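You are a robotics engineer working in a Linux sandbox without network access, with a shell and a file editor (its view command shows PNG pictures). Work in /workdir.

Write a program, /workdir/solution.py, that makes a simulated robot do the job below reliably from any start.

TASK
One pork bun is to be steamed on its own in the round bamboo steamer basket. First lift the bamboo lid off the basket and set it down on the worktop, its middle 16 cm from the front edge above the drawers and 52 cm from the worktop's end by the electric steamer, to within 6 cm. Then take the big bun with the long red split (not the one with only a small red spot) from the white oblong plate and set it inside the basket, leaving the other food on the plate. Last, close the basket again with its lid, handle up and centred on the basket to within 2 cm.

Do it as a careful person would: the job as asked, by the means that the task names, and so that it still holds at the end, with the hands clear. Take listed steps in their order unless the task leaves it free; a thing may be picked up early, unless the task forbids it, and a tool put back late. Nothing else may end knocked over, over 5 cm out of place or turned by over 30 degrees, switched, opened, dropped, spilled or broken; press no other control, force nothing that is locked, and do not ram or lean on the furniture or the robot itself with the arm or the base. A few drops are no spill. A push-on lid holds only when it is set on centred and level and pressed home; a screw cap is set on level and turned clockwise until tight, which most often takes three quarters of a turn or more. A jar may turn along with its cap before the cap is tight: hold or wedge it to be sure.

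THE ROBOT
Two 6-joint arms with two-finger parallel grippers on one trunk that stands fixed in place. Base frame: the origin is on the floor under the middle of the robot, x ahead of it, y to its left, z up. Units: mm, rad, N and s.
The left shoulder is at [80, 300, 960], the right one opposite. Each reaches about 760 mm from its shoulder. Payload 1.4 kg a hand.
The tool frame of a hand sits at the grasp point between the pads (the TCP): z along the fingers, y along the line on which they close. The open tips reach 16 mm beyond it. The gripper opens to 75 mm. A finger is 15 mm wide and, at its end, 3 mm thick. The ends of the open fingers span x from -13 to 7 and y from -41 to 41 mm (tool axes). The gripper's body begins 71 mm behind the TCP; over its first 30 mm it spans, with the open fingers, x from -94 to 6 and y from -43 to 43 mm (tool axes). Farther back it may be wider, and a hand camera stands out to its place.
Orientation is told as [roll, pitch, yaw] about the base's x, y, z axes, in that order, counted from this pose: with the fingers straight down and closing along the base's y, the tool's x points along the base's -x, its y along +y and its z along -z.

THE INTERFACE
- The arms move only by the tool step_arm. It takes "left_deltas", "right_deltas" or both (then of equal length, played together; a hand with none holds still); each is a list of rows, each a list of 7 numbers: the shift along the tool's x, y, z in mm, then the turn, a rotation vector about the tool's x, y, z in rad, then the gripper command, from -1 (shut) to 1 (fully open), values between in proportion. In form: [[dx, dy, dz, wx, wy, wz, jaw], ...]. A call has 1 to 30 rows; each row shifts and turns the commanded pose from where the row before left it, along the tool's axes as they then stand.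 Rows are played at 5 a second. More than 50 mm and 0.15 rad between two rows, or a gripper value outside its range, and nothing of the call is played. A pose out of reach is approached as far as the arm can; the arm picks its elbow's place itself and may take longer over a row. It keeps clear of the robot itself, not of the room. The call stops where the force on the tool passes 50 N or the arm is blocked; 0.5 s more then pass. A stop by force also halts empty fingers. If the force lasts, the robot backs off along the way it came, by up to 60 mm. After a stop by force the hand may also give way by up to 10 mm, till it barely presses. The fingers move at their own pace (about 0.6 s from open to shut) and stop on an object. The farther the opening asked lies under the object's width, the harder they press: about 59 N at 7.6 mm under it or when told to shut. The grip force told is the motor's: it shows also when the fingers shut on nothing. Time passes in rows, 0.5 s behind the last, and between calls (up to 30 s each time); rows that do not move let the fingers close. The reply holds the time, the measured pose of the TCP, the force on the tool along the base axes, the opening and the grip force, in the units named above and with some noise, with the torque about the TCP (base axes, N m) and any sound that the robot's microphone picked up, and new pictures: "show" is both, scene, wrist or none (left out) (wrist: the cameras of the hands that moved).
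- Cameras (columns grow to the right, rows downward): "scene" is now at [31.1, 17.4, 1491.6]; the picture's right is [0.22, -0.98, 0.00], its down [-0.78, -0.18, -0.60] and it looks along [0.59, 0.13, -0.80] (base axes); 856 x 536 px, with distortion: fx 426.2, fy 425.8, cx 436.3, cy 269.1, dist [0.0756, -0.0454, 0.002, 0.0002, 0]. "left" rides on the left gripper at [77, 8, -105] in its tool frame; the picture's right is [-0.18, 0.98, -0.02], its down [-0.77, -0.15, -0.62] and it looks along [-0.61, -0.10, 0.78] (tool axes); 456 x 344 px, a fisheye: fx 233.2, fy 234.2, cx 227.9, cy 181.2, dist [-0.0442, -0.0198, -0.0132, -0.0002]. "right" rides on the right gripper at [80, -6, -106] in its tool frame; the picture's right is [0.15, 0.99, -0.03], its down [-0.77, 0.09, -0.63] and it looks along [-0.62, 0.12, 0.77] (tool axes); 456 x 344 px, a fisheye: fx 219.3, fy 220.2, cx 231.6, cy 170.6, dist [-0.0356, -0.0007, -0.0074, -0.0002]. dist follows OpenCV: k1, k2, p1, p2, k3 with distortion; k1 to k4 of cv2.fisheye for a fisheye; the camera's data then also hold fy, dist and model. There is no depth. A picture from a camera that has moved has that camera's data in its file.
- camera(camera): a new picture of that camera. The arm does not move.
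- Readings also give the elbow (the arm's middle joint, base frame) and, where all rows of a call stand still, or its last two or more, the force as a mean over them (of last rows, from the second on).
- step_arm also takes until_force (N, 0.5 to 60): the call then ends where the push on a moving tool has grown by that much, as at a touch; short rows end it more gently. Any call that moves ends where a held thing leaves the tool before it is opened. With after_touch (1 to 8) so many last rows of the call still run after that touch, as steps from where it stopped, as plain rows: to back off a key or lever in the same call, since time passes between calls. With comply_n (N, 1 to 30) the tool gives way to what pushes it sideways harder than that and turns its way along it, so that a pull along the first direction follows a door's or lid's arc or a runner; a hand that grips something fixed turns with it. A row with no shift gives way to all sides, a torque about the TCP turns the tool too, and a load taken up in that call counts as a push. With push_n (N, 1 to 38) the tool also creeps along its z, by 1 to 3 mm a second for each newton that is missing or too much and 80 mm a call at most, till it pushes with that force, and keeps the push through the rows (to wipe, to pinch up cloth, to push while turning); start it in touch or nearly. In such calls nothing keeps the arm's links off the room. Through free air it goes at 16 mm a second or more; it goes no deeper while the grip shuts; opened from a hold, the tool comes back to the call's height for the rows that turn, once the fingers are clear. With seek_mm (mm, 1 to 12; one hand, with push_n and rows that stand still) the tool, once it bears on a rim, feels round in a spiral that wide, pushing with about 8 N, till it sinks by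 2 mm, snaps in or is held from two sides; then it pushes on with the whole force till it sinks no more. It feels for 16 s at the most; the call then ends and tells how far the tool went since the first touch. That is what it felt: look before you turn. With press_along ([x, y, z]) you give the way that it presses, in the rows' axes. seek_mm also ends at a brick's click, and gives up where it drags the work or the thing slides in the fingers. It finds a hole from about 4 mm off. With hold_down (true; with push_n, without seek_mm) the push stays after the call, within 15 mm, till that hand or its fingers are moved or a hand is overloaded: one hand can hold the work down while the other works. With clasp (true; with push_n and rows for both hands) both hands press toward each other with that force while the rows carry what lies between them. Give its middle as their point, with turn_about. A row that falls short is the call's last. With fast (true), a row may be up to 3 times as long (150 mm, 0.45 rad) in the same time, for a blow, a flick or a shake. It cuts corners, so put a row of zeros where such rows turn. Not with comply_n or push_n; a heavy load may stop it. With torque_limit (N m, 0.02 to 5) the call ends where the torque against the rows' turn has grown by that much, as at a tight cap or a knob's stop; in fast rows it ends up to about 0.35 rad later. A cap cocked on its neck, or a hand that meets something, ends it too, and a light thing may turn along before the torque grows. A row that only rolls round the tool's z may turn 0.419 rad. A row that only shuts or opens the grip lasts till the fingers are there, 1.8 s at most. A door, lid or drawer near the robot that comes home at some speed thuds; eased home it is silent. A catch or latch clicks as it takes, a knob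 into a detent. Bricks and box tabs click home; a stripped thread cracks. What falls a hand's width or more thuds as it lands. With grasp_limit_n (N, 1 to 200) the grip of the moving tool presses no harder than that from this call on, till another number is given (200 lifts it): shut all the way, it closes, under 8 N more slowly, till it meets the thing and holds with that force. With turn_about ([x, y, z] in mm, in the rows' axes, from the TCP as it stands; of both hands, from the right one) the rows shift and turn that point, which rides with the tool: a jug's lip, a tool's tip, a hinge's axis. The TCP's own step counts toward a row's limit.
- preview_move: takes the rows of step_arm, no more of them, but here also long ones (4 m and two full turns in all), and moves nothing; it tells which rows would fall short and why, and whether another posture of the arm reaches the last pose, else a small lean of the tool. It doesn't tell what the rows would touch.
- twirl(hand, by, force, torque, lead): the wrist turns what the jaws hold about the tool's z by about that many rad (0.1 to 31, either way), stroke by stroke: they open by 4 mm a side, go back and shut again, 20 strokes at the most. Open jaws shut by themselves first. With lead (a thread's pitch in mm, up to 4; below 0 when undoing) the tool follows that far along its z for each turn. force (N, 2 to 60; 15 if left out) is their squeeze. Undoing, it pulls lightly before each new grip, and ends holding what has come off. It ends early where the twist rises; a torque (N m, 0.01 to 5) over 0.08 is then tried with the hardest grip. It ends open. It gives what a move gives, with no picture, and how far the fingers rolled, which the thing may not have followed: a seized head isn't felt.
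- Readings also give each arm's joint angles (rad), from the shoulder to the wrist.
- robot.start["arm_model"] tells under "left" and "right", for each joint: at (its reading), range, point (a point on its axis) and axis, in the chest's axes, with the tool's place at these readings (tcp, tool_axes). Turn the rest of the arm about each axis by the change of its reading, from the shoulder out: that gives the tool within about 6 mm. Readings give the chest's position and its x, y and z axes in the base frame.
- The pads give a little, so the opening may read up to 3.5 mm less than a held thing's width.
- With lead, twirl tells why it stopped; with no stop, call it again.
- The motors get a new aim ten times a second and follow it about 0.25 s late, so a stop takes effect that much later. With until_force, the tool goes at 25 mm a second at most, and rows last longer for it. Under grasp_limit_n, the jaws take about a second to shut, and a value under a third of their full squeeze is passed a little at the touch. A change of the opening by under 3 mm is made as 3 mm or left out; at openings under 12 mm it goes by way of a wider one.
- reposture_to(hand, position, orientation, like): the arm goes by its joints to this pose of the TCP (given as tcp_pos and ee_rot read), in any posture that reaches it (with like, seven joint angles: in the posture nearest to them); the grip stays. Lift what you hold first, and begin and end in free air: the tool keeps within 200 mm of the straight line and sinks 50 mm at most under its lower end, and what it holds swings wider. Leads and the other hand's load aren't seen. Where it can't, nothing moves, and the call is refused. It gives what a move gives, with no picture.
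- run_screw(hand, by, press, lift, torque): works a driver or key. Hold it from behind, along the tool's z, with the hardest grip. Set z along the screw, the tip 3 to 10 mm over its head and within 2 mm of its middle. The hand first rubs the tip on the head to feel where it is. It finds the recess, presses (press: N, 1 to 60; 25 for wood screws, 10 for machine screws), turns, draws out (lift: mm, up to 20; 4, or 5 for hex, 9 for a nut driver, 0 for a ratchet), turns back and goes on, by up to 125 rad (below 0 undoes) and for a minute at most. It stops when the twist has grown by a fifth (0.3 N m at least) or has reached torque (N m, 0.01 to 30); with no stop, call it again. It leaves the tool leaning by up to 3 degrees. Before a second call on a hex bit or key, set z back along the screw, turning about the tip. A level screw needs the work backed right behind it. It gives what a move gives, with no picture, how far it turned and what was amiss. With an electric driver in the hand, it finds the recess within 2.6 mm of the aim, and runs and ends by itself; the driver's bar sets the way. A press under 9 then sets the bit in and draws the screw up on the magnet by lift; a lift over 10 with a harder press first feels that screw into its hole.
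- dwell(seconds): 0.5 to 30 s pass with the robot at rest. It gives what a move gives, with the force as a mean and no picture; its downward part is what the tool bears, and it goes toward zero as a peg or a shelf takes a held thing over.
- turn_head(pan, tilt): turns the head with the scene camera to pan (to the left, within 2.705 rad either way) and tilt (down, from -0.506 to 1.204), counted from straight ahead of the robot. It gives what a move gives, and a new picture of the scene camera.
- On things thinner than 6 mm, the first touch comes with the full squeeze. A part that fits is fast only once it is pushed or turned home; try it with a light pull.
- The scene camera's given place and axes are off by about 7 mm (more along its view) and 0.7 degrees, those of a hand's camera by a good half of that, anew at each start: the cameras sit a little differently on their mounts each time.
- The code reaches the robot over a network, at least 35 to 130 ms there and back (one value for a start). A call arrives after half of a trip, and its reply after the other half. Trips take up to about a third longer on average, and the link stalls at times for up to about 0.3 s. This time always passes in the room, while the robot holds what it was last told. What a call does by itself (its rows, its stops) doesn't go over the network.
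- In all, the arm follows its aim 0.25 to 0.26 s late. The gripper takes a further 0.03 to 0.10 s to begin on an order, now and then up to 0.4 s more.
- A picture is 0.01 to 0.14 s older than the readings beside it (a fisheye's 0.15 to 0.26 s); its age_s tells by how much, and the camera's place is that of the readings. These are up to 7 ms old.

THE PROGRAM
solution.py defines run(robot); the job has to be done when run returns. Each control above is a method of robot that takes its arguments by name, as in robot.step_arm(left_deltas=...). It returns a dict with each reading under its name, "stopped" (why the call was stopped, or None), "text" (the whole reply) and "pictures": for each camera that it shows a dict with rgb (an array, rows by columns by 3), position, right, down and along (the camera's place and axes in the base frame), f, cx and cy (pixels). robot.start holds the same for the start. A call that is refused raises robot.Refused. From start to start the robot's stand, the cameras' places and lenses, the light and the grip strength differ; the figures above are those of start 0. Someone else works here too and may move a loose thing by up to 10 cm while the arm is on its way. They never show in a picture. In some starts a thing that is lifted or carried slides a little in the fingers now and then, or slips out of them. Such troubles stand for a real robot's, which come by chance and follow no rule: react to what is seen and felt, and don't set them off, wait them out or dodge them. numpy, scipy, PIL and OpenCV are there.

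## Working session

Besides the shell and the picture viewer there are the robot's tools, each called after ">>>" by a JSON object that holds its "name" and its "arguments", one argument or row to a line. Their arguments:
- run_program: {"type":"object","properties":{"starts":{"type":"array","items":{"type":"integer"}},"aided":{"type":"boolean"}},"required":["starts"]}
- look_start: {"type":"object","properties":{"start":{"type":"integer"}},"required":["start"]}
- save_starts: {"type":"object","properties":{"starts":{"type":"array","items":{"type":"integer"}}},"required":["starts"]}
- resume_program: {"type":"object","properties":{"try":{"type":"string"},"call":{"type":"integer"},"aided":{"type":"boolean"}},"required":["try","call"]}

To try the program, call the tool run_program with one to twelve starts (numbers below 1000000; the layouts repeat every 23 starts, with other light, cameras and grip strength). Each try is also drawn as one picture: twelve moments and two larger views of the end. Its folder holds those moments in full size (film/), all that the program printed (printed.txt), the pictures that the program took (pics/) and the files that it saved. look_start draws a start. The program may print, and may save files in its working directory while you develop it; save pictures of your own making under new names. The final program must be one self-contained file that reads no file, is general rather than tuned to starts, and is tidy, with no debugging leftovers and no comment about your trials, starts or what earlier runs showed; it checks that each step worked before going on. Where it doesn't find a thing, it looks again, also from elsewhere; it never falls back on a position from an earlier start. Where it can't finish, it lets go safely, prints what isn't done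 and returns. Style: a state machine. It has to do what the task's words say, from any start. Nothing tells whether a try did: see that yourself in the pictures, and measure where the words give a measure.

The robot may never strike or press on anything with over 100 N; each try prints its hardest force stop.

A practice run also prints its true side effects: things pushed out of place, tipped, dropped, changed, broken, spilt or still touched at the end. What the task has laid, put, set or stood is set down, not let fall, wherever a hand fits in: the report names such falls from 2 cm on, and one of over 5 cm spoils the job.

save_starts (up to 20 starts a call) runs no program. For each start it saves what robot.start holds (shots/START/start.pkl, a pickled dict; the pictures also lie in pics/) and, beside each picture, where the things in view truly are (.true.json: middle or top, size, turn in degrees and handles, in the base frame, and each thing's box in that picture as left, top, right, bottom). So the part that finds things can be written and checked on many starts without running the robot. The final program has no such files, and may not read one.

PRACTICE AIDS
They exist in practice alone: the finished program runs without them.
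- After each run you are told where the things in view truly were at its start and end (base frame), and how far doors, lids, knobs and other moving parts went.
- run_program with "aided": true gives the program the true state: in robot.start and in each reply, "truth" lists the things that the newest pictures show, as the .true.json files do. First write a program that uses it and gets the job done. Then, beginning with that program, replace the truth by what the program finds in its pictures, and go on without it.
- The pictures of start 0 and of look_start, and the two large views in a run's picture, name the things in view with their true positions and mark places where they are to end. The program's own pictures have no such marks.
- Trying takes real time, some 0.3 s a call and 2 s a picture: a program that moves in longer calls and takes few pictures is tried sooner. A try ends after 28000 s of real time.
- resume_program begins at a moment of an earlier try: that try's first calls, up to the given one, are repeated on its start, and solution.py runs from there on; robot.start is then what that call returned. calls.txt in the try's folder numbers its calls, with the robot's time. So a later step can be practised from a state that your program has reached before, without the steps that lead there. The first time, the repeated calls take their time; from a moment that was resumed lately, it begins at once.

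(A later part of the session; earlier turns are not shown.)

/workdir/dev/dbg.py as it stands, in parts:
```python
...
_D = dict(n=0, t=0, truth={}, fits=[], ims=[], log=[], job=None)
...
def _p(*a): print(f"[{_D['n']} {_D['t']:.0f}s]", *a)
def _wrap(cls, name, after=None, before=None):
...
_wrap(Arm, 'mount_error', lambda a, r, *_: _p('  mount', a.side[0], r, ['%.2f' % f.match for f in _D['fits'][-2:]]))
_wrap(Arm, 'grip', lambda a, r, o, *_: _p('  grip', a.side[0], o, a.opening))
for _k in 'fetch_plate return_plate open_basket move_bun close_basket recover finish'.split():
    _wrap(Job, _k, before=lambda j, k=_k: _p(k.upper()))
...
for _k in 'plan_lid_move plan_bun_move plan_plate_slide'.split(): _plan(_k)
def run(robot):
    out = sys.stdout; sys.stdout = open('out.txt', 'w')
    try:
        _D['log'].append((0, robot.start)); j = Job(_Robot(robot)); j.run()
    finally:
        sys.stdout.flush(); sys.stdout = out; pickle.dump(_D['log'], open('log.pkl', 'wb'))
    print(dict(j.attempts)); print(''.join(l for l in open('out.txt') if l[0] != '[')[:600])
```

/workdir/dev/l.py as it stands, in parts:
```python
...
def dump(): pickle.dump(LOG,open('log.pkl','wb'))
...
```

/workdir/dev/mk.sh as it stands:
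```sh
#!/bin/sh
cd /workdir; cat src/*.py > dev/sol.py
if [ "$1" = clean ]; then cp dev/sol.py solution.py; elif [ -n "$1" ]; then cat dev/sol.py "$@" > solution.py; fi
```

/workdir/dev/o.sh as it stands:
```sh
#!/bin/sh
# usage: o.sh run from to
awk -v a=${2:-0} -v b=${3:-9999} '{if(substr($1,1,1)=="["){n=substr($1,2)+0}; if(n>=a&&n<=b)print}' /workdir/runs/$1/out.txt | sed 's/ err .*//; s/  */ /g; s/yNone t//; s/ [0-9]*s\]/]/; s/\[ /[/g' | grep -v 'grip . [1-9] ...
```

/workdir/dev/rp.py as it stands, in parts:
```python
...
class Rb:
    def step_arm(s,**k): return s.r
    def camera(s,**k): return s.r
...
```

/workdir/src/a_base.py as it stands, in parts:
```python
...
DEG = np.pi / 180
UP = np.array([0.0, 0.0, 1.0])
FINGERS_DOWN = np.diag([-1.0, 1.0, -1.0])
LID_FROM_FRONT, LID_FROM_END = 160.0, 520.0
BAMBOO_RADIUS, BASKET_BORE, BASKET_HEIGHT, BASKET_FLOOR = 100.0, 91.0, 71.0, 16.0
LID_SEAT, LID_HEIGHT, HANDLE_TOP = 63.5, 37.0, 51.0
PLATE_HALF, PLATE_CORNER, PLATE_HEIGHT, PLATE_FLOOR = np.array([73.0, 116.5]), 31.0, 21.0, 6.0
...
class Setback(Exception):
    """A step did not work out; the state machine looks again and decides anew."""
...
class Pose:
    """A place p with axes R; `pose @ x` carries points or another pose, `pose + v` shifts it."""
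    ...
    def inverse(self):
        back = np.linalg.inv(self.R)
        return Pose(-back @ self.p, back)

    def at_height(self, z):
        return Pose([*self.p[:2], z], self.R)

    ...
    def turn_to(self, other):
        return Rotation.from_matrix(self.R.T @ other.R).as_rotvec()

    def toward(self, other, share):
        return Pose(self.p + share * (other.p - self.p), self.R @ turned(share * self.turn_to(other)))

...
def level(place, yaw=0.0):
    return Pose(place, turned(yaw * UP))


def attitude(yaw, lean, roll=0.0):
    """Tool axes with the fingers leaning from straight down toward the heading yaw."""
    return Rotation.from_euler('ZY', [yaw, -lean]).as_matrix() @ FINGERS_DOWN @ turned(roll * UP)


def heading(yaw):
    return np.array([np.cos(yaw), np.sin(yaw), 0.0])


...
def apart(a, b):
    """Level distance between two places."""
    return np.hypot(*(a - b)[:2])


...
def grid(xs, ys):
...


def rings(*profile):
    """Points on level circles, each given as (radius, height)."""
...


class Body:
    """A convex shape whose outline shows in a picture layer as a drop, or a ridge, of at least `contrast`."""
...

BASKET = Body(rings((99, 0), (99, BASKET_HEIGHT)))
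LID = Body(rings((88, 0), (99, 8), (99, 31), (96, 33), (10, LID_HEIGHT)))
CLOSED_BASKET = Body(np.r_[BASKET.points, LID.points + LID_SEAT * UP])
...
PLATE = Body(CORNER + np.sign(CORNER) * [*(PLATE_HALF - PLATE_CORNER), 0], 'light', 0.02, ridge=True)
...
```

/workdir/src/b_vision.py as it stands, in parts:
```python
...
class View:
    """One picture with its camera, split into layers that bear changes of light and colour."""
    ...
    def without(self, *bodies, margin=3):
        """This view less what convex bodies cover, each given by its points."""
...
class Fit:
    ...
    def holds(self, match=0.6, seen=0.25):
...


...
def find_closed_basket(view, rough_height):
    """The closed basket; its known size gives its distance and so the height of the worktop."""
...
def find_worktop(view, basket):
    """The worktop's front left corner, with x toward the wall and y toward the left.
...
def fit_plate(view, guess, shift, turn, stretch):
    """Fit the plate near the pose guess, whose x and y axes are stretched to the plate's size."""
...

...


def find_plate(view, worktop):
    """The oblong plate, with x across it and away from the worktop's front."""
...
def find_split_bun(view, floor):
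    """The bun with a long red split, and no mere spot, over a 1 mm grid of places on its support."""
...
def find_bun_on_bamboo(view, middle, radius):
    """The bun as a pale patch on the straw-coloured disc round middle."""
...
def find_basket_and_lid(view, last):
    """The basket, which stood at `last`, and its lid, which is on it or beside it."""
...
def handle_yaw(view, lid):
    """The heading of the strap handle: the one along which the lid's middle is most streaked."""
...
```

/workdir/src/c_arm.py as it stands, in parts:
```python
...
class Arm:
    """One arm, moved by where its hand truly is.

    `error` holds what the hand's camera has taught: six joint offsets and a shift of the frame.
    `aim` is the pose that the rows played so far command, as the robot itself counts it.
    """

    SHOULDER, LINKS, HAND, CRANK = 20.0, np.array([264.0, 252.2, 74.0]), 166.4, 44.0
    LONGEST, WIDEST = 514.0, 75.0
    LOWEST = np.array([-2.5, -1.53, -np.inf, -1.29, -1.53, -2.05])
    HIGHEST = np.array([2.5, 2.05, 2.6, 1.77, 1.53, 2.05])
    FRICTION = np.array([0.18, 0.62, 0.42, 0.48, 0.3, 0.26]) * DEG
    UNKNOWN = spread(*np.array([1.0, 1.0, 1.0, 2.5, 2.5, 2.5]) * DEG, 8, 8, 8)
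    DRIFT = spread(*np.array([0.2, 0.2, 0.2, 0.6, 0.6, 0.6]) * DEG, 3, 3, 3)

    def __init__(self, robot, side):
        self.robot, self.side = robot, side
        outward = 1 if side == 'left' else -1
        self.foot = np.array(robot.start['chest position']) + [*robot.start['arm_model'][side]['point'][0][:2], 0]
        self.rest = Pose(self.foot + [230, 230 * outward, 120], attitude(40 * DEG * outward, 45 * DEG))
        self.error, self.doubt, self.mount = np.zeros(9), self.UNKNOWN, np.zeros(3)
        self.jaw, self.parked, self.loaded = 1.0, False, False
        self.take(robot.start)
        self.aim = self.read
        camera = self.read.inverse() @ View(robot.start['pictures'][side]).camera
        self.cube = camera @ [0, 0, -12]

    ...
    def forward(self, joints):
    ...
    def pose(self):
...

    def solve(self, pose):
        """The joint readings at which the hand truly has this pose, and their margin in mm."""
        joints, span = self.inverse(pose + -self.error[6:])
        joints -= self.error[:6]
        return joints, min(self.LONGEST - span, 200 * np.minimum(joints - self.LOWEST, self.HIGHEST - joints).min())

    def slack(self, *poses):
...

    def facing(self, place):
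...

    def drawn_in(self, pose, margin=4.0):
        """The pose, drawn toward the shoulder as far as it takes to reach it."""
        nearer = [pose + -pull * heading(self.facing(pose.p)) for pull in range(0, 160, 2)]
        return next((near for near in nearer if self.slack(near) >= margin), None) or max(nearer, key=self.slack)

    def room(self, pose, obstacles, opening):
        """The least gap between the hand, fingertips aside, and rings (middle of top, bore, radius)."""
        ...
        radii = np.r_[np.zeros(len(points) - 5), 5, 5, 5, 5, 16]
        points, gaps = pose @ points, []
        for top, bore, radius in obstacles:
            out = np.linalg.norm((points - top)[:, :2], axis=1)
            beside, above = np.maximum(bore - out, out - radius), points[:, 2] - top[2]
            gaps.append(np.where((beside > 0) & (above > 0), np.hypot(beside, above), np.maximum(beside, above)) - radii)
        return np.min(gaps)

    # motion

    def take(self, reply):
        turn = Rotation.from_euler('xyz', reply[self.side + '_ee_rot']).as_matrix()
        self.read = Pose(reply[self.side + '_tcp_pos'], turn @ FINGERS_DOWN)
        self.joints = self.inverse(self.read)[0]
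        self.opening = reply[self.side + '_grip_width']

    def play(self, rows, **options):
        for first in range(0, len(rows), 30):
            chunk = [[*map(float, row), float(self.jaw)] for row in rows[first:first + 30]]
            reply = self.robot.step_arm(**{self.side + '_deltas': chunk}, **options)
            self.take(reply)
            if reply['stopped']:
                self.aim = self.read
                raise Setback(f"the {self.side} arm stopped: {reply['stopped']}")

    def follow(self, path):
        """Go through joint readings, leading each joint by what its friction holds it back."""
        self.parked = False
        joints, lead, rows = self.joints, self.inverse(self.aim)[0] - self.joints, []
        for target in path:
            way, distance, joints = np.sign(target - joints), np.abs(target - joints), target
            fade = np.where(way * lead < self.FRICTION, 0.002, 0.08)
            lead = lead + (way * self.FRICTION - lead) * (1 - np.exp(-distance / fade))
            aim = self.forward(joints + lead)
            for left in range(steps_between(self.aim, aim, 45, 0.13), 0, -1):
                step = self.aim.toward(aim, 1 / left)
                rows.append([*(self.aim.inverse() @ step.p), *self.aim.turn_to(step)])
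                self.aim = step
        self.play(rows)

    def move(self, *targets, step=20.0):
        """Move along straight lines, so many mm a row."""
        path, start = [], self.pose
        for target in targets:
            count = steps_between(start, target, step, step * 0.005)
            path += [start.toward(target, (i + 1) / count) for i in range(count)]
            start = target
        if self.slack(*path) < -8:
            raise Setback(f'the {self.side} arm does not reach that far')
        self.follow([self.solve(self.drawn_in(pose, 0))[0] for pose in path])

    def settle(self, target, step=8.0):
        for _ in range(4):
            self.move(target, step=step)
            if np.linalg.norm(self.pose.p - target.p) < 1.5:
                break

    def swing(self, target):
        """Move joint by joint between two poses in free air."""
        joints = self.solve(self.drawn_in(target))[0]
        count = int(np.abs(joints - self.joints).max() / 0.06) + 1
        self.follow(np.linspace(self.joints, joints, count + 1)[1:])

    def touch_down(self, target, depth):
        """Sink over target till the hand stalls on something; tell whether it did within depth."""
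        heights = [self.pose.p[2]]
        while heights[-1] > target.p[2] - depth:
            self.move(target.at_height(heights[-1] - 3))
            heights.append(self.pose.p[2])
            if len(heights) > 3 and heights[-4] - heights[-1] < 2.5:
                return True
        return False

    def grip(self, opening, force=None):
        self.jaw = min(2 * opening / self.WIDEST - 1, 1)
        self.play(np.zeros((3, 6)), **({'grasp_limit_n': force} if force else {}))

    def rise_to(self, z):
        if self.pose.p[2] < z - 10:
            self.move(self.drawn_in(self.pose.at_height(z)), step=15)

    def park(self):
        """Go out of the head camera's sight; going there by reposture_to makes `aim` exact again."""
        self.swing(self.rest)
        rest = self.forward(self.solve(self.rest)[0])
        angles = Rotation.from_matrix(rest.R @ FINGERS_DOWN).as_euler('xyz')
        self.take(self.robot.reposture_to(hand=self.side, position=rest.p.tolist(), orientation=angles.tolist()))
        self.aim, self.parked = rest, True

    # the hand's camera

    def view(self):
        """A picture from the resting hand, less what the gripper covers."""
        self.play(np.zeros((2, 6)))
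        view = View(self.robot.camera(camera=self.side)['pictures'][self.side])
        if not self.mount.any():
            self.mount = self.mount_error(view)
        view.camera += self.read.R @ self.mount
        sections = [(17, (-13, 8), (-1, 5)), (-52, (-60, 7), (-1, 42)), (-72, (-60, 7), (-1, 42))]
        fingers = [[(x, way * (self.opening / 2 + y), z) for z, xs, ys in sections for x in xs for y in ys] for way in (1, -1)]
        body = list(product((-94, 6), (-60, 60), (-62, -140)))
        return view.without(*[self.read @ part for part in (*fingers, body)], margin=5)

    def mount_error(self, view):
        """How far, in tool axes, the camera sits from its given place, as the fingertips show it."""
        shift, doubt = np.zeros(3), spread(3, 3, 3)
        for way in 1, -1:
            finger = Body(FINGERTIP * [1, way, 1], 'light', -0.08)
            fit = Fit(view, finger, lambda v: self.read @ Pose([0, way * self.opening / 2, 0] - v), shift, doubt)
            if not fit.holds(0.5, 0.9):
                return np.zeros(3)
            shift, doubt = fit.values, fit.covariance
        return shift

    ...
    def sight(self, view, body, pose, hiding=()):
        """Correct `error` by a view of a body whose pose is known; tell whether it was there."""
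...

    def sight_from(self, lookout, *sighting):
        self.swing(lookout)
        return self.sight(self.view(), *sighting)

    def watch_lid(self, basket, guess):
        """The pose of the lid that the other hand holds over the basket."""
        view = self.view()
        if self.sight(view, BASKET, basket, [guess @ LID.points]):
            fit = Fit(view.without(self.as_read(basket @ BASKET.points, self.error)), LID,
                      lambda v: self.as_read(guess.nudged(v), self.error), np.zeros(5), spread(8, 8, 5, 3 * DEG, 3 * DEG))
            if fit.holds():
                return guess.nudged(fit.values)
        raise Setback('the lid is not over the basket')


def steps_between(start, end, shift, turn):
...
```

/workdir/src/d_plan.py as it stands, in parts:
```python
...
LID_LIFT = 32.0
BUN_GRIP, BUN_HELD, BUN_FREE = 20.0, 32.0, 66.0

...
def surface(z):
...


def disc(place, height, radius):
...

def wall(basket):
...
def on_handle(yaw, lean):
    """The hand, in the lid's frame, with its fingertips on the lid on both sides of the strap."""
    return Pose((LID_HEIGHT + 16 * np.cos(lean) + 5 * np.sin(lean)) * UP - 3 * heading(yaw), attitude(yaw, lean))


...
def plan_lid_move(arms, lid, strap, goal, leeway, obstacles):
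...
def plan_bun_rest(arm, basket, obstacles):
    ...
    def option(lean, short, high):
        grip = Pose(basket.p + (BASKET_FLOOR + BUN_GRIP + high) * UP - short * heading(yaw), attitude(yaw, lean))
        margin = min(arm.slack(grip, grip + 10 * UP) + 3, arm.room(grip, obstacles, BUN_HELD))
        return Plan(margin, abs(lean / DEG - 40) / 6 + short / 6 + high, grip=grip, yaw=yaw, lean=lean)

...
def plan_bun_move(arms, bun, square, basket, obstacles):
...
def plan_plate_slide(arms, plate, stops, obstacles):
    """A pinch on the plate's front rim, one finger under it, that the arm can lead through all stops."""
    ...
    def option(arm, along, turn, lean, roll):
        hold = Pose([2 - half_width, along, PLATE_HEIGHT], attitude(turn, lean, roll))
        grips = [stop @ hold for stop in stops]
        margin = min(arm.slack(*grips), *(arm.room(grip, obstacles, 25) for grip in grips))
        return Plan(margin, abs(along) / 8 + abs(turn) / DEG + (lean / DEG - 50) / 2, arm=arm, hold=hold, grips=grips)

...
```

```bash
cd /workdir && python3 - <<'E'
s=open('src/a_base.py').read()
s=s.replace("BASKET = Body(rings((99, 0), (99, BASKET_HEIGHT)))","BASKET = Body(rings((98, 0), (98, BASKET_HEIGHT)))").replace("(99, 8), (99, 31), (96, 33)","(100, 8), (100, 31), (97, 33)")
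open('src/a_base.py','w').write(s)

s=open('src/c_arm.py').read()
a=s.index("    # motion");b=s.index("    # the hand's camera")
s=s[:a]+'''    # motion

    def take(self, reply):
        turn = Rotation.from_euler('xyz', reply[self.side + '_ee_rot']).as_matrix()
        self.read = Pose(reply[self.side + '_tcp_pos'], turn @ FINGERS_DOWN)
        self.joints = self.inverse(self.read)[0]
        self.opening, self.squeeze = reply[self.side + '_grip_width'], reply[self.side + '_gripper_force']

    @property
    def holding(self):
        return self.opening > 2 and self.squeeze > 0.3

    @property
    def lead(self):
        return self.inverse(self.aim)[0] - self.joints - self.sag

    def play(self, rows, **options):
        for first in range(0, len(rows), 30):
            chunk = [[*map(float, row), float(self.jaw)] for row in rows[first:first + 30]]
            reply = self.robot.step_arm(**{self.side + '_deltas': chunk}, **options)
            self.take(reply)
            if reply['stopped']:
                self.aim = self.read
                raise Setback(reply['stopped'])

    def follow(self, path):
        """Go through joint readings, leading each joint by what friction and load hold it back."""
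        self.parked = False
        joints, lead, rows = self.joints, self.lead, []
        for target in path:
            way, distance, joints = np.sign(target - joints), np.abs(target - joints), target
            fade = np.where(way * lead < self.friction, 0.002, 0.08)
            lead = lead + (way * self.friction - lead) * (1 - np.exp(-distance / fade))
            aim = self.forward(np.clip(joints + lead + self.sag, self.LOWEST, self.HIGHEST))
            for left in range(steps_between(self.aim, aim, 45, 0.13), 0, -1):
                step = self.aim.toward(aim, 1 / left)
                rows.append([*(self.aim.inverse() @ step.p), *self.aim.turn_to(step)])
                self.aim = step
        self.play(rows)

    def move(self, *targets, step=15.0):
        """Move along straight lines, so many mm a row."""
        path, start = [], self.pose
        for target in targets:
            count = steps_between(start, target, step, step * 0.005)
            path += [start.toward(target, (i + 1) / count) for i in range(count)]
            start = target
        self.follow([self.solve(self.drawn_in(pose, 0))[0] for pose in path])

    def settle(self, target, step=8.0):
        """Move till the hand is at target, learning the joints' friction and sag on the way."""
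        for _ in range(6):
            before = self.joints
            self.move(target, step=step)
            way = np.sign(self.joints - before) * (np.abs(self.joints - before) > 0.002)
            surprise = way * self.lead - self.friction * np.abs(way)
            self.sag = np.clip(self.sag + 0.5 * way * surprise, -2 * DEG, 2 * DEG)
            self.friction = np.clip(self.friction + 0.3 * surprise, self.FRICTION / 3, 2 * self.FRICTION)
            if np.linalg.norm(self.pose.p - target.p) < 1.5:
                break
        if np.linalg.norm(self.pose.p - target.p) > 8:
            raise Setback(f'the {self.side} hand does not get to its place')

    def swing(self, target):
        """Move joint by joint between two poses in free air."""
        joints = self.solve(self.drawn_in(target))[0]
        count = int(np.abs(joints - self.joints).max() / 0.06) + 1
        self.follow(np.linspace(self.joints, joints, count + 1)[1:])

    def touch_down(self, target, name):
        """Sink over target till the hand, or what it holds, stalls on the named thing."""
        heights = [self.pose.p[2]]
        while len(heights) < 4 or heights[-4] - heights[-1] > 2.5:
            if heights[-1] < target.p[2] - 14:
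                raise Setback(f'{name} is not felt where it should be')
            self.move(target.at_height(heights[-1] - 3))
            heights.append(self.pose.p[2])

    def grip(self, opening, force=None):
        self.jaw = min(2 * opening / self.WIDEST - 1, 1)
        self.play(np.zeros((3, 6)), **({'grasp_limit_n': force} if force else {}))

    def rise_to(self, z):
        if self.pose.p[2] < z - 10:
            self.move(self.drawn_in(self.pose.at_height(z)))

    def park(self):
        """Go out of the head camera's sight; going there by reposture_to makes `aim` exact again."""
        self.jaw, self.sag = 1.0, np.zeros(6)
        self.swing(self.rest)
        rest = self.forward(self.solve(self.rest)[0])
        angles = Rotation.from_matrix(rest.R @ FINGERS_DOWN).as_euler('xyz')
        self.take(self.robot.reposture_to(hand=self.side, position=rest.p.tolist(), orientation=angles.tolist()))
        self.aim, self.parked = rest, True

'''+s[b:]
s=s.replace("self.jaw, self.parked, self.loaded = 1.0, False, False","self.friction, self.sag = self.FRICTION, np.zeros(6)\n        self.jaw, self.parked = 1.0, False")
s=s.replace("LOWEST = np.array([-2.5, -1.53, -np.inf, -1.29, -1.53, -2.05])","LOWEST = np.array([-2.5, -1.53, 0.1, -1.29, -1.53, -2.05])")
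s=s.replace('''        return joints, min(self.LONGEST - span, 200 * np.minimum(joints - self.LOWEST, self.HIGHEST - joints).min())''','''        ends = np.r_[np.delete(joints - self.LOWEST, 2), self.HIGHEST - joints]
        return joints, min(self.LONGEST - span, 200 * ends.min())''')
s=s.replace('''        nearer = [pose + -pull * heading(self.facing(pose.p)) for pull in range(0, 160, 2)]
        return next((near for near in nearer if self.slack(near) >= margin), None) or max(nearer, key=self.slack)
''','''        nearer = (pose + -pull * heading(self.facing(pose.p)) for pull in range(300))
        return next((near for near in nearer if self.inverse(near + -self.error[6:])[1] <= self.LONGEST - margin), pose)
''')
s=s.replace("        if not self.mount.any():","        if not self.mount.any() and self.jaw == 1:").replace("fit.holds(0.5, 0.9)","fit.holds(0.55, 0.9)")
s=s.replace("np.array([1.0, 1.0, 1.0, 2.5, 2.5, 2.5])","np.array([1.0, 1.0, 1.0, 3.0, 3.0, 3.0])")
s=s.replace('''        if self.sight(view, BASKET, basket, [guess @ LID.points]):''','''        if all(self.sight(view, BASKET, basket, [guess @ LID.points]) for _ in range(2)):''')
open('src/c_arm.py','w').write(s)

s=open('src/d_plan.py').read()
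s=s.replace("BUN_GRIP, BUN_HELD, BUN_FREE = 20.0, 32.0, 66.0","BUN_GRIP, BUN_FREE = 20.0, 62.0").replace("arm.room(grip, obstacles, BUN_HELD))","arm.room(grip, obstacles, BUN_FREE) - 1)")
s=s.replace("(LID_HEIGHT + 16 * np.cos(lean)","(LID_HEIGHT + 3 + 16 * np.cos(lean)").replace("Pose([2 - half_width,","Pose([-1 - half_width,")
open('src/d_plan.py','w').write(s)
E
cat > src/e_job.py <<'E'
# ---------------------------------------------------------------- the job

class Job:
    """The state machine. Each state is a method that returns the next state."""

    HEAD_POSES = (0.0, 0.8), (0.15, 0.9), (-0.15, 0.85), (0.35, 0.75), (-0.35, 0.75)
    ATTEMPTS = 8
    CRUISE, PLATE_BERTH = 160.0, 260.0

    def __init__(self, robot):
        self.robot = robot
        self.arms = [Arm(robot, side) for side in ('left', 'right')]
        self.attempts, self.head = Counter(), None
        self.worktop = self.basket = self.lid = self.strap = self.plate = self.bun = None
        self.plate_route, self.bun_inside = None, False
        self.plan = self.hold = self.way_back = None

    def run(self):
        state = self.look
        while state:
            try:
                state = state()
            except (Setback, self.robot.Refused) as setback:
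                print(f'{state.__name__}: {setback}')
                state = self.attempt(self.recover, 3 * self.ATTEMPTS)

    def attempt(self, state, limit=ATTEMPTS):
        self.attempts[state.__name__] += 1
        return state if self.attempts[state.__name__] <= limit else self.finish

    # states

    def look(self):
        """With the hands out of the way find everything anew, from other head poses if need be."""
        for arm in self.arms:
            self.withdraw(arm)
        for head in self.HEAD_POSES:
            if head != self.head:
                self.robot.turn_head(pan=head[0], tilt=head[1])
                self.head = head
            try:
                self.take_in(View(self.robot.camera(camera='scene')['pictures']['scene']))
                return self.decide
            except Setback as setback:
                print(f'look: {setback}')
        return self.finish

    def decide(self):
        if not self.bun_inside:
            if self.lid_on and self.plate_stops() and self.plan_bun().margin < 10:
                return self.attempt(self.take_plate)
            if self.lid_on or apart(self.lid.p, self.lid_goal) > 45:
                return self.attempt(self.take_lid)
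            return self.attempt(self.take_bun)
        if apart(self.lid.p, self.basket.p) > 6:
            return self.attempt(self.take_lid)
        if self.plate_route and self.plate_stops():
            return self.attempt(self.take_plate)
        return self.finish

    def take_plate(self):
        """Pinch the plate's front rim, with the lower finger just off the worktop."""
        here = level(self.plate.p, self.plate.yaw)
        self.plan = plan_plate_slide(self.arms, self.plate, [here, *self.plate_stops()],
                                     [disc(self.basket.p, LID_SEAT + HANDLE_TOP, BAMBOO_RADIUS)])
        arm, grip, ahead = self.plan.arm, self.plan.grip, heading(here.yaw)
        self.sight_basket(arm)
        arm.grip(26)
        for rise, back in (130, 70), (45, 35):
            arm.sight_from(grip + (rise * UP - back * ahead), 'the plate', PLATE, self.plate, [self.basket @ CLOSED_BASKET.points])
        arm.settle(grip + (10 * UP - 28 * ahead))
        arm.touch_down(grip + -28 * ahead, 'the worktop')
        grip = grip.at_height(arm.pose.p[2] + 1)
        arm.settle(grip + -24 * grip.R[:, 2])
        arm.settle(grip, 5)
        arm.grip(0, 20)
        if not 2 < arm.opening < 12:
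            raise Setback("the plate's rim is not between the fingers")
        self.hold = here.inverse() @ arm.pose
        self.plate_route = self.plate_route or self.route_to_berth()
        return self.slide_plate

    def slide_plate(self):
        arm = self.plan.arm
        for stop in self.plate_stops():
            arm.move(stop @ self.hold, step=10)
            self.plate = stop @ level(self.plate.p, self.plate.yaw).inverse() @ self.plate
            if not arm.holding:
                raise Setback("the plate's rim slipped out of the fingers")
        arm.grip(19)
        arm.move(arm.pose + -30 * arm.pose.R[:, 2], step=6)
        return self.look

    def take_lid(self):
        """Pinch the strap with the fingertips on the lid, and lift it."""
        goal, leeway = (self.basket.p + LID_SEAT * UP, 0) if self.bun_inside else (self.lid_goal, 30)
        self.plan = plan_lid_move(self.arms, self.lid, self.strap, goal, leeway, self.obstacles())
        arm, grip, ahead = self.plan.arm, self.plan.take.grip, heading(self.plan.take.yaw)
        self.sight_basket(arm)
        arm.grip(50)
        target = (CLOSED_BASKET, self.lid + -LID_SEAT * UP) if self.lid_on else (LID, self.lid, [self.basket @ BASKET.points])
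        for lookout in grip.at_height(self.basket.p[2] + self.CRUISE + 10) + -70 * ahead, grip + (40 * UP - 35 * ahead):
            arm.sight_from(lookout, 'the lid', *target)
        arm.settle(grip + 10 * UP)
        arm.touch_down(grip, 'the lid')
        arm.move(arm.pose + 1.5 * UP)
        arm.grip(0, 45)
        if not 3 < arm.opening < 16:
            raise Setback('the strap is not between the fingers')
        self.hold = (self.lid @ level([0, 0, 0], self.plan.take.yaw)).inverse() @ arm.pose
        self.way_back = [arm.pose]
        self.carry(arm.drawn_in(arm.pose + (LID_LIFT if self.lid_on else 18) * UP), 'the lid', exactly=True)
        return self.seat_lid if self.bun_inside else self.lay_lid

    def lay_lid(self):
        rest = level(self.plan.leave.place, self.plan.leave.yaw) @ self.hold
        if self.lid_on:
            self.carry(beside_basket(self.plan.arm.pose, rest), 'the lid')
        self.carry(rest + 14 * UP, 'the lid', exactly=True)
        self.plan.arm.touch_down(rest, 'the worktop')
        return self.release_lid

    def seat_lid(self):
        """Lower the lid's lip into the basket while the other hand's camera watches from the side."""
        arm, seat = self.plan.arm, level(self.plan.leave.place, self.plan.leave.yaw)
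        watcher = next(other for other in self.arms if other is not arm)
        over = seat @ self.hold + LID_LIFT * UP
        if not self.lid_on:
            self.carry(beside_basket(over, arm.pose), 'the lid')
        self.carry(over, 'the lid')
        yaw = watcher.facing(seat.p)
        watcher.grip(14)
        watcher.swing(Pose(seat.p + 60 * UP - 160 * heading(yaw), attitude(yaw, 52 * DEG)))
        for tolerance in 0, 2, 2, 2.5, 2.5, 3, 3, np.inf:
            lid = watcher.watch_lid(self.basket, arm.pose @ self.hold.inverse())
            self.hold = lid.inverse() @ arm.pose
            if apart(lid.p, seat.p) < tolerance:
                arm.touch_down(seat @ self.hold, 'the basket')
                if tolerance == np.inf or arm.pose.p[2] < (seat @ self.hold).p[2] + 4:
                    break
            self.carry(seat @ self.hold + 17 * UP, 'the lid', exactly=True)
        return self.release_lid

    def release_lid(self):
        self.way_back = None
        self.plan.arm.grip(36)
        self.plan.arm.rise_to(self.plan.arm.pose.p[2] + 35)
        return self.look

    def take_bun(self):
        """Close on the bun from both sides, no harder than it takes to feel it, and lift it."""
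        self.plan = plan = self.plan_bun()
        arm, grip, ahead = plan.arm, plan.take.grip, heading(plan.take.yaw)
        self.sight_basket(arm)
        arm.sight_from(plan.leave.grip + (110 * UP - 40 * heading(plan.leave.yaw)), 'the basket', BASKET, self.basket)
        plan.error_at_basket = arm.error
        for rise, back in (125, 50), (85, 30):
            lookout = Pose(grip.p + rise * UP - back * ahead, attitude(plan.take.yaw, plan.take.lean - 10 * DEG))
            arm.sight_from(lookout, 'the plate', PLATE, self.plate, [self.lid @ LID.points, self.basket @ BASKET.points])
        arm.grip(72)
        arm.settle(arm.drawn_in(grip + (38 * UP - 10 * ahead)))
        arm.settle(grip, 6)
        for opening in range(49, 24, -4):
            arm.grip(opening, 3)
            if arm.squeeze > 0.7:
                break
        self.way_back = [arm.pose]
        self.carry(arm.drawn_in(arm.pose + 55 * UP), 'the bun')
        return self.place_bun

    def place_bun(self):
        arm, rest = self.plan.arm, self.plan.leave.grip
        arm.error = self.plan.error_at_basket
        over = arm.drawn_in(rest.at_height(self.basket.p[2] + BASKET_HEIGHT + BUN_GRIP + 22))
        self.carry(arm.pose.toward(over, 0.4).at_height(over.p[2]), 'the bun')
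        self.carry(over, 'the bun')
        arm.settle(rest, 6)
        self.way_back = None
        arm.grip(BUN_FREE)
        arm.move(over, step=10)
        return self.look

    def recover(self):
        """Put what is still held back where it was taken, let go and back off."""
        way_back, self.way_back = self.way_back, None
        if self.plan and not self.plan.arm.parked:
            arm = self.plan.arm
            self.withdraw(next(other for other in self.arms if other is not arm))
            if way_back and arm.holding:
                arm.move(*way_back[::-1])
            arm.grip(arm.opening + 15)
            arm.move(arm.pose + -30 * arm.pose.R[:, 2], step=8)
        return self.look

    def finish(self):
        return None

    # what is known

    @property
    def lid_on(self):
        return apart(self.lid.p, self.basket.p) < BAMBOO_RADIUS

    @property
    def lid_goal(self):
        return self.worktop @ [LID_FROM_FRONT, -LID_FROM_END, 0]

    def obstacles(self):
        return [surface(self.basket.p[2]), wall(self.basket)]

    def plan_bun(self):
        lid = disc(self.lid_goal if self.lid_on else self.lid.p, LID_HEIGHT, BAMBOO_RADIUS)
        return plan_bun_move(self.arms, self.bun, self.plate.yaw, self.basket, [*self.obstacles(), lid])

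    def route_to_berth(self):
        """From where the plate stands, past the basket, to near the front edge beyond the lid's place."""
        home, basket = self.worktop.inverse() @ self.plate.p, self.worktop.inverse() @ self.basket.p
        lane = min(home[1], basket[1] - BAMBOO_RADIUS - 18 - PLATE_HALF[1])
        places = [(home[0] - 40, lane), (LID_FROM_FRONT + 45, lane), (LID_FROM_FRONT, -LID_FROM_END - self.PLATE_BERTH)]
        return [level(self.plate.p, self.plate.yaw)] + [self.worktop @ Pose([*place, 0]) for place in places]

    def plate_stops(self):
        """What is left of the plate's route: out to its berth or, once the bun is in the basket, home."""
        route = (self.plate_route or self.route_to_berth())[::-1 if self.bun_inside else 1]
        if apart(self.plate.p, route[-1].p) < 20:
            return []
        detours = [apart(a.p, self.plate.p) + apart(self.plate.p, b.p) - apart(a.p, b.p) for a, b in zip(route, route[1:])]
        return route[np.argmin(detours) + 1:]

    def take_in(self, view):
        if not self.worktop:
            self.basket = find_closed_basket(view, self.arms[0].foot[2])
            self.worktop = find_worktop(view, self.basket)
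        self.basket, self.lid = find_basket_and_lid(view, self.basket)
        self.strap = handle_yaw(view, self.lid)
        if not self.lid_on:
            self.bun_inside = find_bun_on_bamboo(view, self.basket.p + BASKET_FLOOR * UP, BASKET_BORE) is not None
        view = view.without(self.basket @ BASKET.points, self.lid @ LID.points)
        fit = self.plate and fit_plate(view, self.plate, 10, 4 * DEG, 0.01)
        self.plate = fit.pose if fit and fit.holds(0.7, 0.6) else find_plate(view, self.worktop)
        if not self.bun_inside:
            self.bun = find_split_bun(view, self.plate @ grid(*[np.arange(-half, half) for half in PLATE_HALF - 12]) + PLATE_FLOOR * UP)
            if self.bun is None:
                raise Setback('the split bun is not in sight')

    # shared steps

    def withdraw(self, arm):
        if not arm.parked:
            arm.rise_to(self.basket.p[2] + self.CRUISE if self.basket else arm.foot[2])
            arm.park()

    def sight_basket(self, arm):
        yaw = arm.facing(self.basket.p)
        lookout = Pose(self.basket.p + self.CRUISE * UP - 150 * heading(yaw), attitude(yaw, 35 * DEG))
        body, hiding = (CLOSED_BASKET, []) if self.lid_on else (BASKET, [self.lid @ LID.points])
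        arm.sight_from(lookout, 'the basket', body, self.basket, hiding)

    def carry(self, target, name, exactly=False):
        arm = self.plan.arm
        (arm.settle if exactly else arm.move)(target)
        if not arm.holding:
            raise Setback(f'{name} is not in the hand')
        self.way_back.append(target)


def beside_basket(over, far):
    """The pose, on the level way from over the basket toward far, where a held lid is just clear of it."""
    return over.toward(far, min(1, (2 * BAMBOO_RADIUS + 15) / apart(over.p, far.p))).at_height(over.p[2])


def run(robot):
    Job(robot).run()
E
python3 - <<'E'
s=open('/workdir/src/c_arm.py').read()
s=s.replace('''    def sight_from(self, lookout, *sighting):
        self.swing(lookout)
        return self.sight(self.view(), *sighting)
''','''    def sight_from(self, lookout, name, *sighting):
        self.swing(lookout)
        if not self.sight(self.view(), *sighting):
            self.doubt = self.UNKNOWN
            raise Setback(f'{name} is not seen where it was')
''')
open('/workdir/src/c_arm.py','w').write(s)
s=open('/workdir/dev/dbg.py').read()
s=s.replace("'fetch_plate return_plate open_basket move_bun close_basket recover finish'","'take_plate take_lid lay_lid seat_lid take_bun place_bun recover finish'")
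s=s.replace("o, a.opening))","o, a.opening, a.squeeze))")
s=s.replace("def run(robot):\n    out","""_CT = []
_wrap(Arm, 'follow', lambda a, r, path: _CT.append((_D['n'], a.side, sys._getframe(3).f_code.co_name, a._b, np.array(path), a.inverse(a.aim)[0], a.joints, a.friction, a.sag, a.holding)), lambda a, path: setattr(a, '_b', a.joints))
def _spy(a, o, *_):
    if o == BUN_FREE and 'truth' in a.robot.start:
        a.robot.camera(camera='scene'); T = _D['truth']; _p('  spy', a.opening, a.squeeze, *[(k, t['centre']) for k, t in T.items() if k in 'BK'])
_wrap(Arm, 'grip', None, _spy)
def run(robot):
    out""").replace("pickle.dump(_D['log'], open('log.pkl', 'wb'))","pickle.dump(_D['log'], open('log.pkl', 'wb')); pickle.dump(_CT, open('ct.pkl', 'wb'))")
open('/workdir/dev/dbg.py','w').write(s)
E
sed -i "s/grep -v 'grip . \[1-9\]'/grep -v 'grip . [0-9.]* [0-9.]* 0.0'/" dev/o.sh
dev/mk.sh dev/dbg.py; python3 -c "import solution"
```

```text
(no output)
```

>>> {"name": "run_program", "arguments": {
  "starts": [12,2,11,15,16,14],
  "aided": true
}}

```text
start 12: the program crashed; ended at 13 s after 8 calls; force stops 0; side effects: none; picture: runs/019_start12/film.png
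truly, at the start (base frame, mm): bamboo basket lid middle [628.0, -37.0, 992.0], turned -87.0 degrees; front worktop strip top [633.0, -617.0, 903.0], turned -87.0 degrees; split pork bun middle [813.0, -171.0, 926.0]; bamboo steamer middle [628.0, -37.0, 939.0], turned -87.0 degrees; top left unit drawer middle [717.0, -64.0, 773.0], slid to 0.0 (shut 0.0, open 475.0); shumai dumpling middle [819.0, -285.0, 921.0]; shumai dumpling middle [817.0, -244.0, 921.0]
truly, at the end (base frame, mm): bamboo basket lid middle [628.0, -37.0, 992.0], turned -87.0 degrees; front worktop strip top [633.0, -617.0, 903.0], turned -87.0 degrees; split pork bun middle [813.0, -171.0, 926.0]; bamboo steamer middle [628.0, -37.0, 939.0], turned -87.0 degrees
truly, parts that move: top left unit drawer slides from 0 (shut) to 475 (open) mm: 0 at the start, 0 to 0 on the way, 0 at the end
Traceback (most recent call last):
  File "solution.py", line 1166, in run
    _D['log'].append((0, robot.start)); j = Job(_Robot(robot)); j.run()
                                                                ~~~~~^^
  File "solution.py", line 833, in run
    state = state()
  File "solution.py", line 1112, in g
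    try: r = f(s, *a, **k)
             ~^^^^^^^^^^^^
  File "solution.py", line 877, in take_plate
    arm, grip, ahead = self.plan.arm, self.plan.grip, heading(here.yaw)
                                      ^^^^^^^^^^^^^^
AttributeError: 'Plan' object has no attribute 'grip'. Did you mean: 'grips'?

start 2: the program crashed; ended at 13 s after 8 calls; force stops 0; side effects: none; picture: runs/019_start2/film.png
truly, at the start (base frame, mm): bamboo basket lid middle [570.0, 140.0, 985.0], turned -86.0 degrees; front worktop strip top [591.0, -440.0, 896.0], turned -86.0 degrees; split pork bun middle [759.0, 12.0, 919.0]; bamboo steamer top [570.0, 140.0, 912.0], turned -86.0 degrees; bamboo steamer middle [570.0, 140.0, 932.0], turned -86.0 degrees; top middle unit pan drawer middle [701.0, -432.0, 765.0], slid to 0.0 (shut 0.0, open 475.0); top left unit drawer middle [660.0, 116.0, 766.0], slid to 0.0 (shut 0.0, open 475.0); shumai dumpling middle [769.0, -103.0, 913.0]; shumai dumpling middle [766.0, -62.0, 913.0]; steamer timer knob middle [741.0, 278.0, 969.0], turned to 0.0 degrees (shut 0.0, open 270.0); shumai dumpling middle [798.0, -109.0, 913.0]
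truly, at the end (base frame, mm): bamboo basket lid middle [570.0, 140.0, 985.0], turned -86.0 degrees; front worktop strip top [591.0, -440.0, 896.0], turned -86.0 degrees; split pork bun middle [759.0, 12.0, 919.0]; bamboo steamer middle [570.0, 140.0, 932.0], turned -86.0 degrees
truly, parts that move: top middle unit pan drawer slides from 0 (shut) to 475 (open) mm: 0 at the start, 0 to 0 on the way, 0 at the end; top left unit drawer slides from 0 (shut) to 475 (open) mm: 0 at the start, 0 to 0 on the way, 0 at the end; steamer timer knob turns from 0 (shut) to 270 (open) degrees: 0 at the start, 0 to 0 on the way, 0 at the end
Traceback (most recent call last):
  File "solution.py", line 1166, in run
    _D['log'].append((0, robot.start)); j = Job(_Robot(robot)); j.run()
                                                                ~~~~~^^
  File "solution.py", line 833, in run
    state = state()
  File "solution.py", line 1112, in g
    try: r = f(s, *a, **k)
             ~^^^^^^^^^^^^
  File "solution.py", line 877, in take_plate
    arm, grip, ahead = self.plan.arm, self.plan.grip, heading(here.yaw)
                                      ^^^^^^^^^^^^^^
AttributeError: 'Plan' object has no attribute 'grip'. Did you mean: 'grips'?

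start 11: the program crashed; ended at 13 s after 8 calls; force stops 0; side effects: none; picture: runs/019_start11/film.png
truly, at the start (base frame, mm): bamboo basket lid middle [558.0, 210.0, 998.0], turned -92.0 degrees; split pork bun middle [730.0, 61.0, 931.0]; bamboo steamer top [558.0, 210.0, 925.0], turned -92.0 degrees; bamboo steamer middle [558.0, 210.0, 945.0], turned -92.0 degrees; top middle unit pan drawer middle [623.0, -374.0, 778.0], slid to 0.0 (shut 0.0, open 475.0); top left unit drawer middle [644.0, 176.0, 779.0], slid to 0.0 (shut 0.0, open 475.0); second left unit drawer middle [644.0, 176.0, 637.0], slid to 0.0 (shut 0.0, open 475.0); steamer timer knob middle [743.0, 328.0, 982.0], turned to 0.0 degrees (shut 0.0, open 270.0)
truly, at the end (base frame, mm): bamboo basket lid middle [558.0, 210.0, 998.0], turned -92.0 degrees; front worktop strip top [513.0, -369.0, 909.0], turned -92.0 degrees; split pork bun middle [730.0, 61.0, 931.0]; bamboo steamer middle [558.0, 210.0, 945.0], turned -92.0 degrees
truly, parts that move: top middle unit pan drawer slides from 0 (shut) to 475 (open) mm: 0 at the start, 0 to 0 on the way, 0 at the end; top left unit drawer slides from 0 (shut) to 475 (open) mm: 0 at the start, 0 to 0 on the way, 0 at the end; second left unit drawer slides from 0 (shut) to 475 (open) mm: 0 at the start, 0 to 0 on the way, 0 at the end; steamer timer knob turns from 0 (shut) to 270 (open) degrees: 0 at the start, 0 to 0 on the way, 0 at the end; keep-warm button slides from 0 (shut) to 2 (open) mm: -0 at the start, -0 to -0 on the way, -0 at the end; start button slides from 0 (shut) to 2 (open) mm: -0 at the start, -0 to -0 on the way, -0 at the end
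Traceback (most recent call last):
  File "solution.py", line 1166, in run
    _D['log'].append((0, robot.start)); j = Job(_Robot(robot)); j.run()
                                                                ~~~~~^^
  File "solution.py", line 833, in run
    state = state()
  File "solution.py", line 1112, in g
    try: r = f(s, *a, **k)
             ~^^^^^^^^^^^^
  File "solution.py", line 877, in take_plate
    arm, grip, ahead = self.plan.arm, self.plan.grip, heading(here.yaw)
                                      ^^^^^^^^^^^^^^
AttributeError: 'Plan' object has no attribute 'grip'. Did you mean: 'grips'?

start 15: the program crashed; ended at 13 s after 8 calls; force stops 0; side effects: none; picture: runs/019_start15/film.png
truly, at the start (base frame, mm): bamboo basket lid middle [526.0, 209.0, 990.0], turned -84.0 degrees; front worktop strip top [566.0, -370.0, 901.0], turned -84.0 degrees; split pork bun middle [719.0, 86.0, 924.0]; bamboo steamer top [526.0, 209.0, 917.0], turned -84.0 degrees; bamboo steamer middle [526.0, 209.0, 936.0], turned -84.0 degrees; top left unit drawer middle [616.0, 187.0, 771.0], slid to 0.0 (shut 0.0, open 475.0); top middle unit pan drawer middle [675.0, -359.0, 770.0], slid to 0.0 (shut 0.0, open 475.0); steamer timer knob middle [692.0, 352.0, 974.0], turned to 0.0 degrees (shut 0.0, open 270.0); keep-warm button middle [705.0, 301.0, 956.0], slid to -0.0 (shut 0.0, open 2.0); start button middle [708.0, 266.0, 956.0], slid to -0.0 (shut 0.0, open 2.0); second left unit drawer middle [616.0, 187.0, 629.0], slid to 0.0 (shut 0.0, open 475.0)
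truly, at the end (base frame, mm): bamboo basket lid middle [526.0, 209.0, 990.0], turned -84.0 degrees; front worktop strip top [566.0, -370.0, 901.0], turned -84.0 degrees; split pork bun middle [719.0, 86.0, 924.0]; bamboo steamer middle [526.0, 209.0, 936.0], turned -84.0 degrees
truly, parts that move: top left unit drawer slides from 0 (shut) to 475 (open) mm: 0 at the start, 0 to 0 on the way, 0 at the end; top middle unit pan drawer slides from 0 (shut) to 475 (open) mm: 0 at the start, 0 to 0 on the way, 0 at the end; steamer timer knob turns from 0 (shut) to 270 (open) degrees: 0 at the start, 0 to 0 on the way, 0 at the end; keep-warm button slides from 0 (shut) to 2 (open) mm: -0 at the start, -0 to -0 on the way, -0 at the end; start button slides from 0 (shut) to 2 (open) mm: -0 at the start, -0 to -0 on the way, -0 at the end; second left unit drawer slides from 0 (shut) to 475 (open) mm: 0 at the start, 0 to 0 on the way, 0 at the end
Traceback (most recent call last):
  File "solution.py", line 1166, in run
    _D['log'].append((0, robot.start)); j = Job(_Robot(robot)); j.run()
                                                                ~~~~~^^
  File "solution.py", line 833, in run
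    state = state()
  File "solution.py", line 1112, in g
    try: r = f(s, *a, **k)
             ~^^^^^^^^^^^^
  File "solution.py", line 877, in take_plate
    arm, grip, ahead = self.plan.arm, self.plan.grip, heading(here.yaw)
                                      ^^^^^^^^^^^^^^
AttributeError: 'Plan' object has no attribute 'grip'. Did you mean: 'grips'?

start 16: the program ran to its end; ended at 186 s after 126 calls; force stops 0; side effects: bamboo steamer was pushed out of place; picture: runs/019_start16/film.png
truly, at the start (base frame, mm): bamboo basket lid middle [452.0, 126.0, 995.0], turned -91.0 degrees; front worktop strip top [423.0, -453.0, 906.0], turned -91.0 degrees; split pork bun middle [629.0, -18.0, 929.0]; bamboo steamer middle [452.0, 126.0, 942.0], turned -91.0 degrees; steamer timer knob middle [633.0, 249.0, 979.0], turned to 0.0 degrees (shut 0.0, open 270.0); keep-warm button middle [640.0, 196.0, 961.0], slid to -0.0 (shut 0.0, open 2.0); start button middle [639.0, 161.0, 961.0], slid to -0.0 (shut 0.0, open 2.0); top middle unit pan drawer middle [532.0, -455.0, 775.0], slid to 0.0 (shut 0.0, open 475.0); top left unit drawer middle [539.0, 95.0, 776.0], slid to 0.0 (shut 0.0, open 475.0)
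truly, at the end (base frame, mm): bamboo basket lid middle [441.0, -150.0, 932.0], turned -49.0 degrees; front worktop strip top [423.0, -453.0, 906.0], turned -91.0 degrees; split pork bun middle [469.0, 87.0, 925.0]; bamboo steamer top [390.0, 208.0, 922.0], turned -75.0 degrees; bamboo steamer middle [390.0, 208.0, 942.0], turned -75.0 degrees; top middle unit pan drawer middle [532.0, -455.0, 775.0], slid to 0.0 (shut 0.0, open 475.0); dutch oven lid middle [706.0, -389.0, 1064.0], turned -53.0 degrees; dutch oven middle [706.0, -389.0, 997.0], turned -53.0 degrees
truly, parts that move: steamer timer knob turns from 0 (shut) to 270 (open) degrees: 0 at the start, 0 to 0 on the way, 0 at the end; keep-warm button slides from 0 (shut) to 2 (open) mm: -0 at the start, -0 to -0 on the way, -0 at the end; start button slides from 0 (shut) to 2 (open) mm: -0 at the start, -0 to -0 on the way, -0 at the end; top middle unit pan drawer slides from 0 (shut) to 475 (open) mm: 0 at the start, 0 to 0 on the way, 0 at the end; top left unit drawer slides from 0 (shut) to 475 (open) mm: 0 at the start, 0 to 0 on the way, 0 at the end; left browning dial turns from 0 (shut) to 240 (open) degrees: 48 at the start, 48 to 48 on the way, 48 at the end; left reheat button slides from 0 (shut) to 2 (open) mm: -0 at the start, -0 to -0 on the way, -0 at the end; right browning dial turns from 0 (shut) to 240 (open) degrees: 48 at the start, 48 to 48 on the way, 48 at the end
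{'take_lid': 2, 'recover': 1, 'take_bun': 1}
take_lid: the left hand does not get to its place
look: the split bun is not in sight
look: the split bun is not in sight
look: the split bun is not in sight
look: the split bun is not in sight
look: the split bun is not in sight

start 14: the program ran to its end; ended at 186 s after 131 calls; force stops 0; side effects: none; picture: runs/019_start14/film.png
truly, at the start (base frame, mm): bamboo basket lid middle [494.0, 65.0, 982.0], turned -91.0 degrees; front worktop strip top [458.0, -514.0, 893.0], turned -91.0 degrees; split pork bun middle [669.0, -81.0, 916.0]; bamboo steamer middle [494.0, 65.0, 929.0], turned -91.0 degrees; steamer timer knob middle [678.0, 186.0, 966.0], turned to 0.0 degrees (shut 0.0, open 270.0); keep-warm button middle [684.0, 133.0, 948.0], slid to -0.0 (shut 0.0, open 2.0); top middle unit pan drawer middle [568.0, -518.0, 762.0], slid to 0.0 (shut 0.0, open 475.0); start button middle [683.0, 98.0, 948.0], slid to -0.0 (shut 0.0, open 2.0)
truly, at the end (base frame, mm): bamboo basket lid middle [494.0, 68.0, 982.0], turned -139.0 degrees; front worktop strip top [458.0, -514.0, 893.0], turned -91.0 degrees; split pork bun middle [491.0, 60.0, 925.0]; bamboo steamer middle [494.0, 65.0, 929.0], turned -91.0 degrees; top middle unit pan drawer middle [568.0, -518.0, 762.0], slid to 0.0 (shut 0.0, open 475.0)
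truly, parts that move: steamer timer knob turns from 0 (shut) to 270 (open) degrees: 0 at the start, 0 to 0 on the way, 0 at the end; keep-warm button slides from 0 (shut) to 2 (open) mm: -0 at the start, -0 to -0 on the way, -0 at the end; top middle unit pan drawer slides from 0 (shut) to 475 (open) mm: 0 at the start, 0 to 0 on the way, 0 at the end; start button slides from 0 (shut) to 2 (open) mm: -0 at the start, -0 to -0 on the way, -0 at the end; top left unit drawer slides from 0 (shut) to 475 (open) mm: 0 at the start, 0 to 0 on the way, 0 at the end; left browning dial turns from 0 (shut) to 240 (open) degrees: 48 at the start, 48 to 48 on the way, 48 at the end; right browning dial turns from 0 (shut) to 240 (open) degrees: 48 at the start, 48 to 48 on the way, 48 at the end; right stop button slides from 0 (shut) to 2 (open) mm: -0 at the start, -0 to -0 on the way, -0 at the end
{'take_lid': 2, 'take_bun': 1}
```

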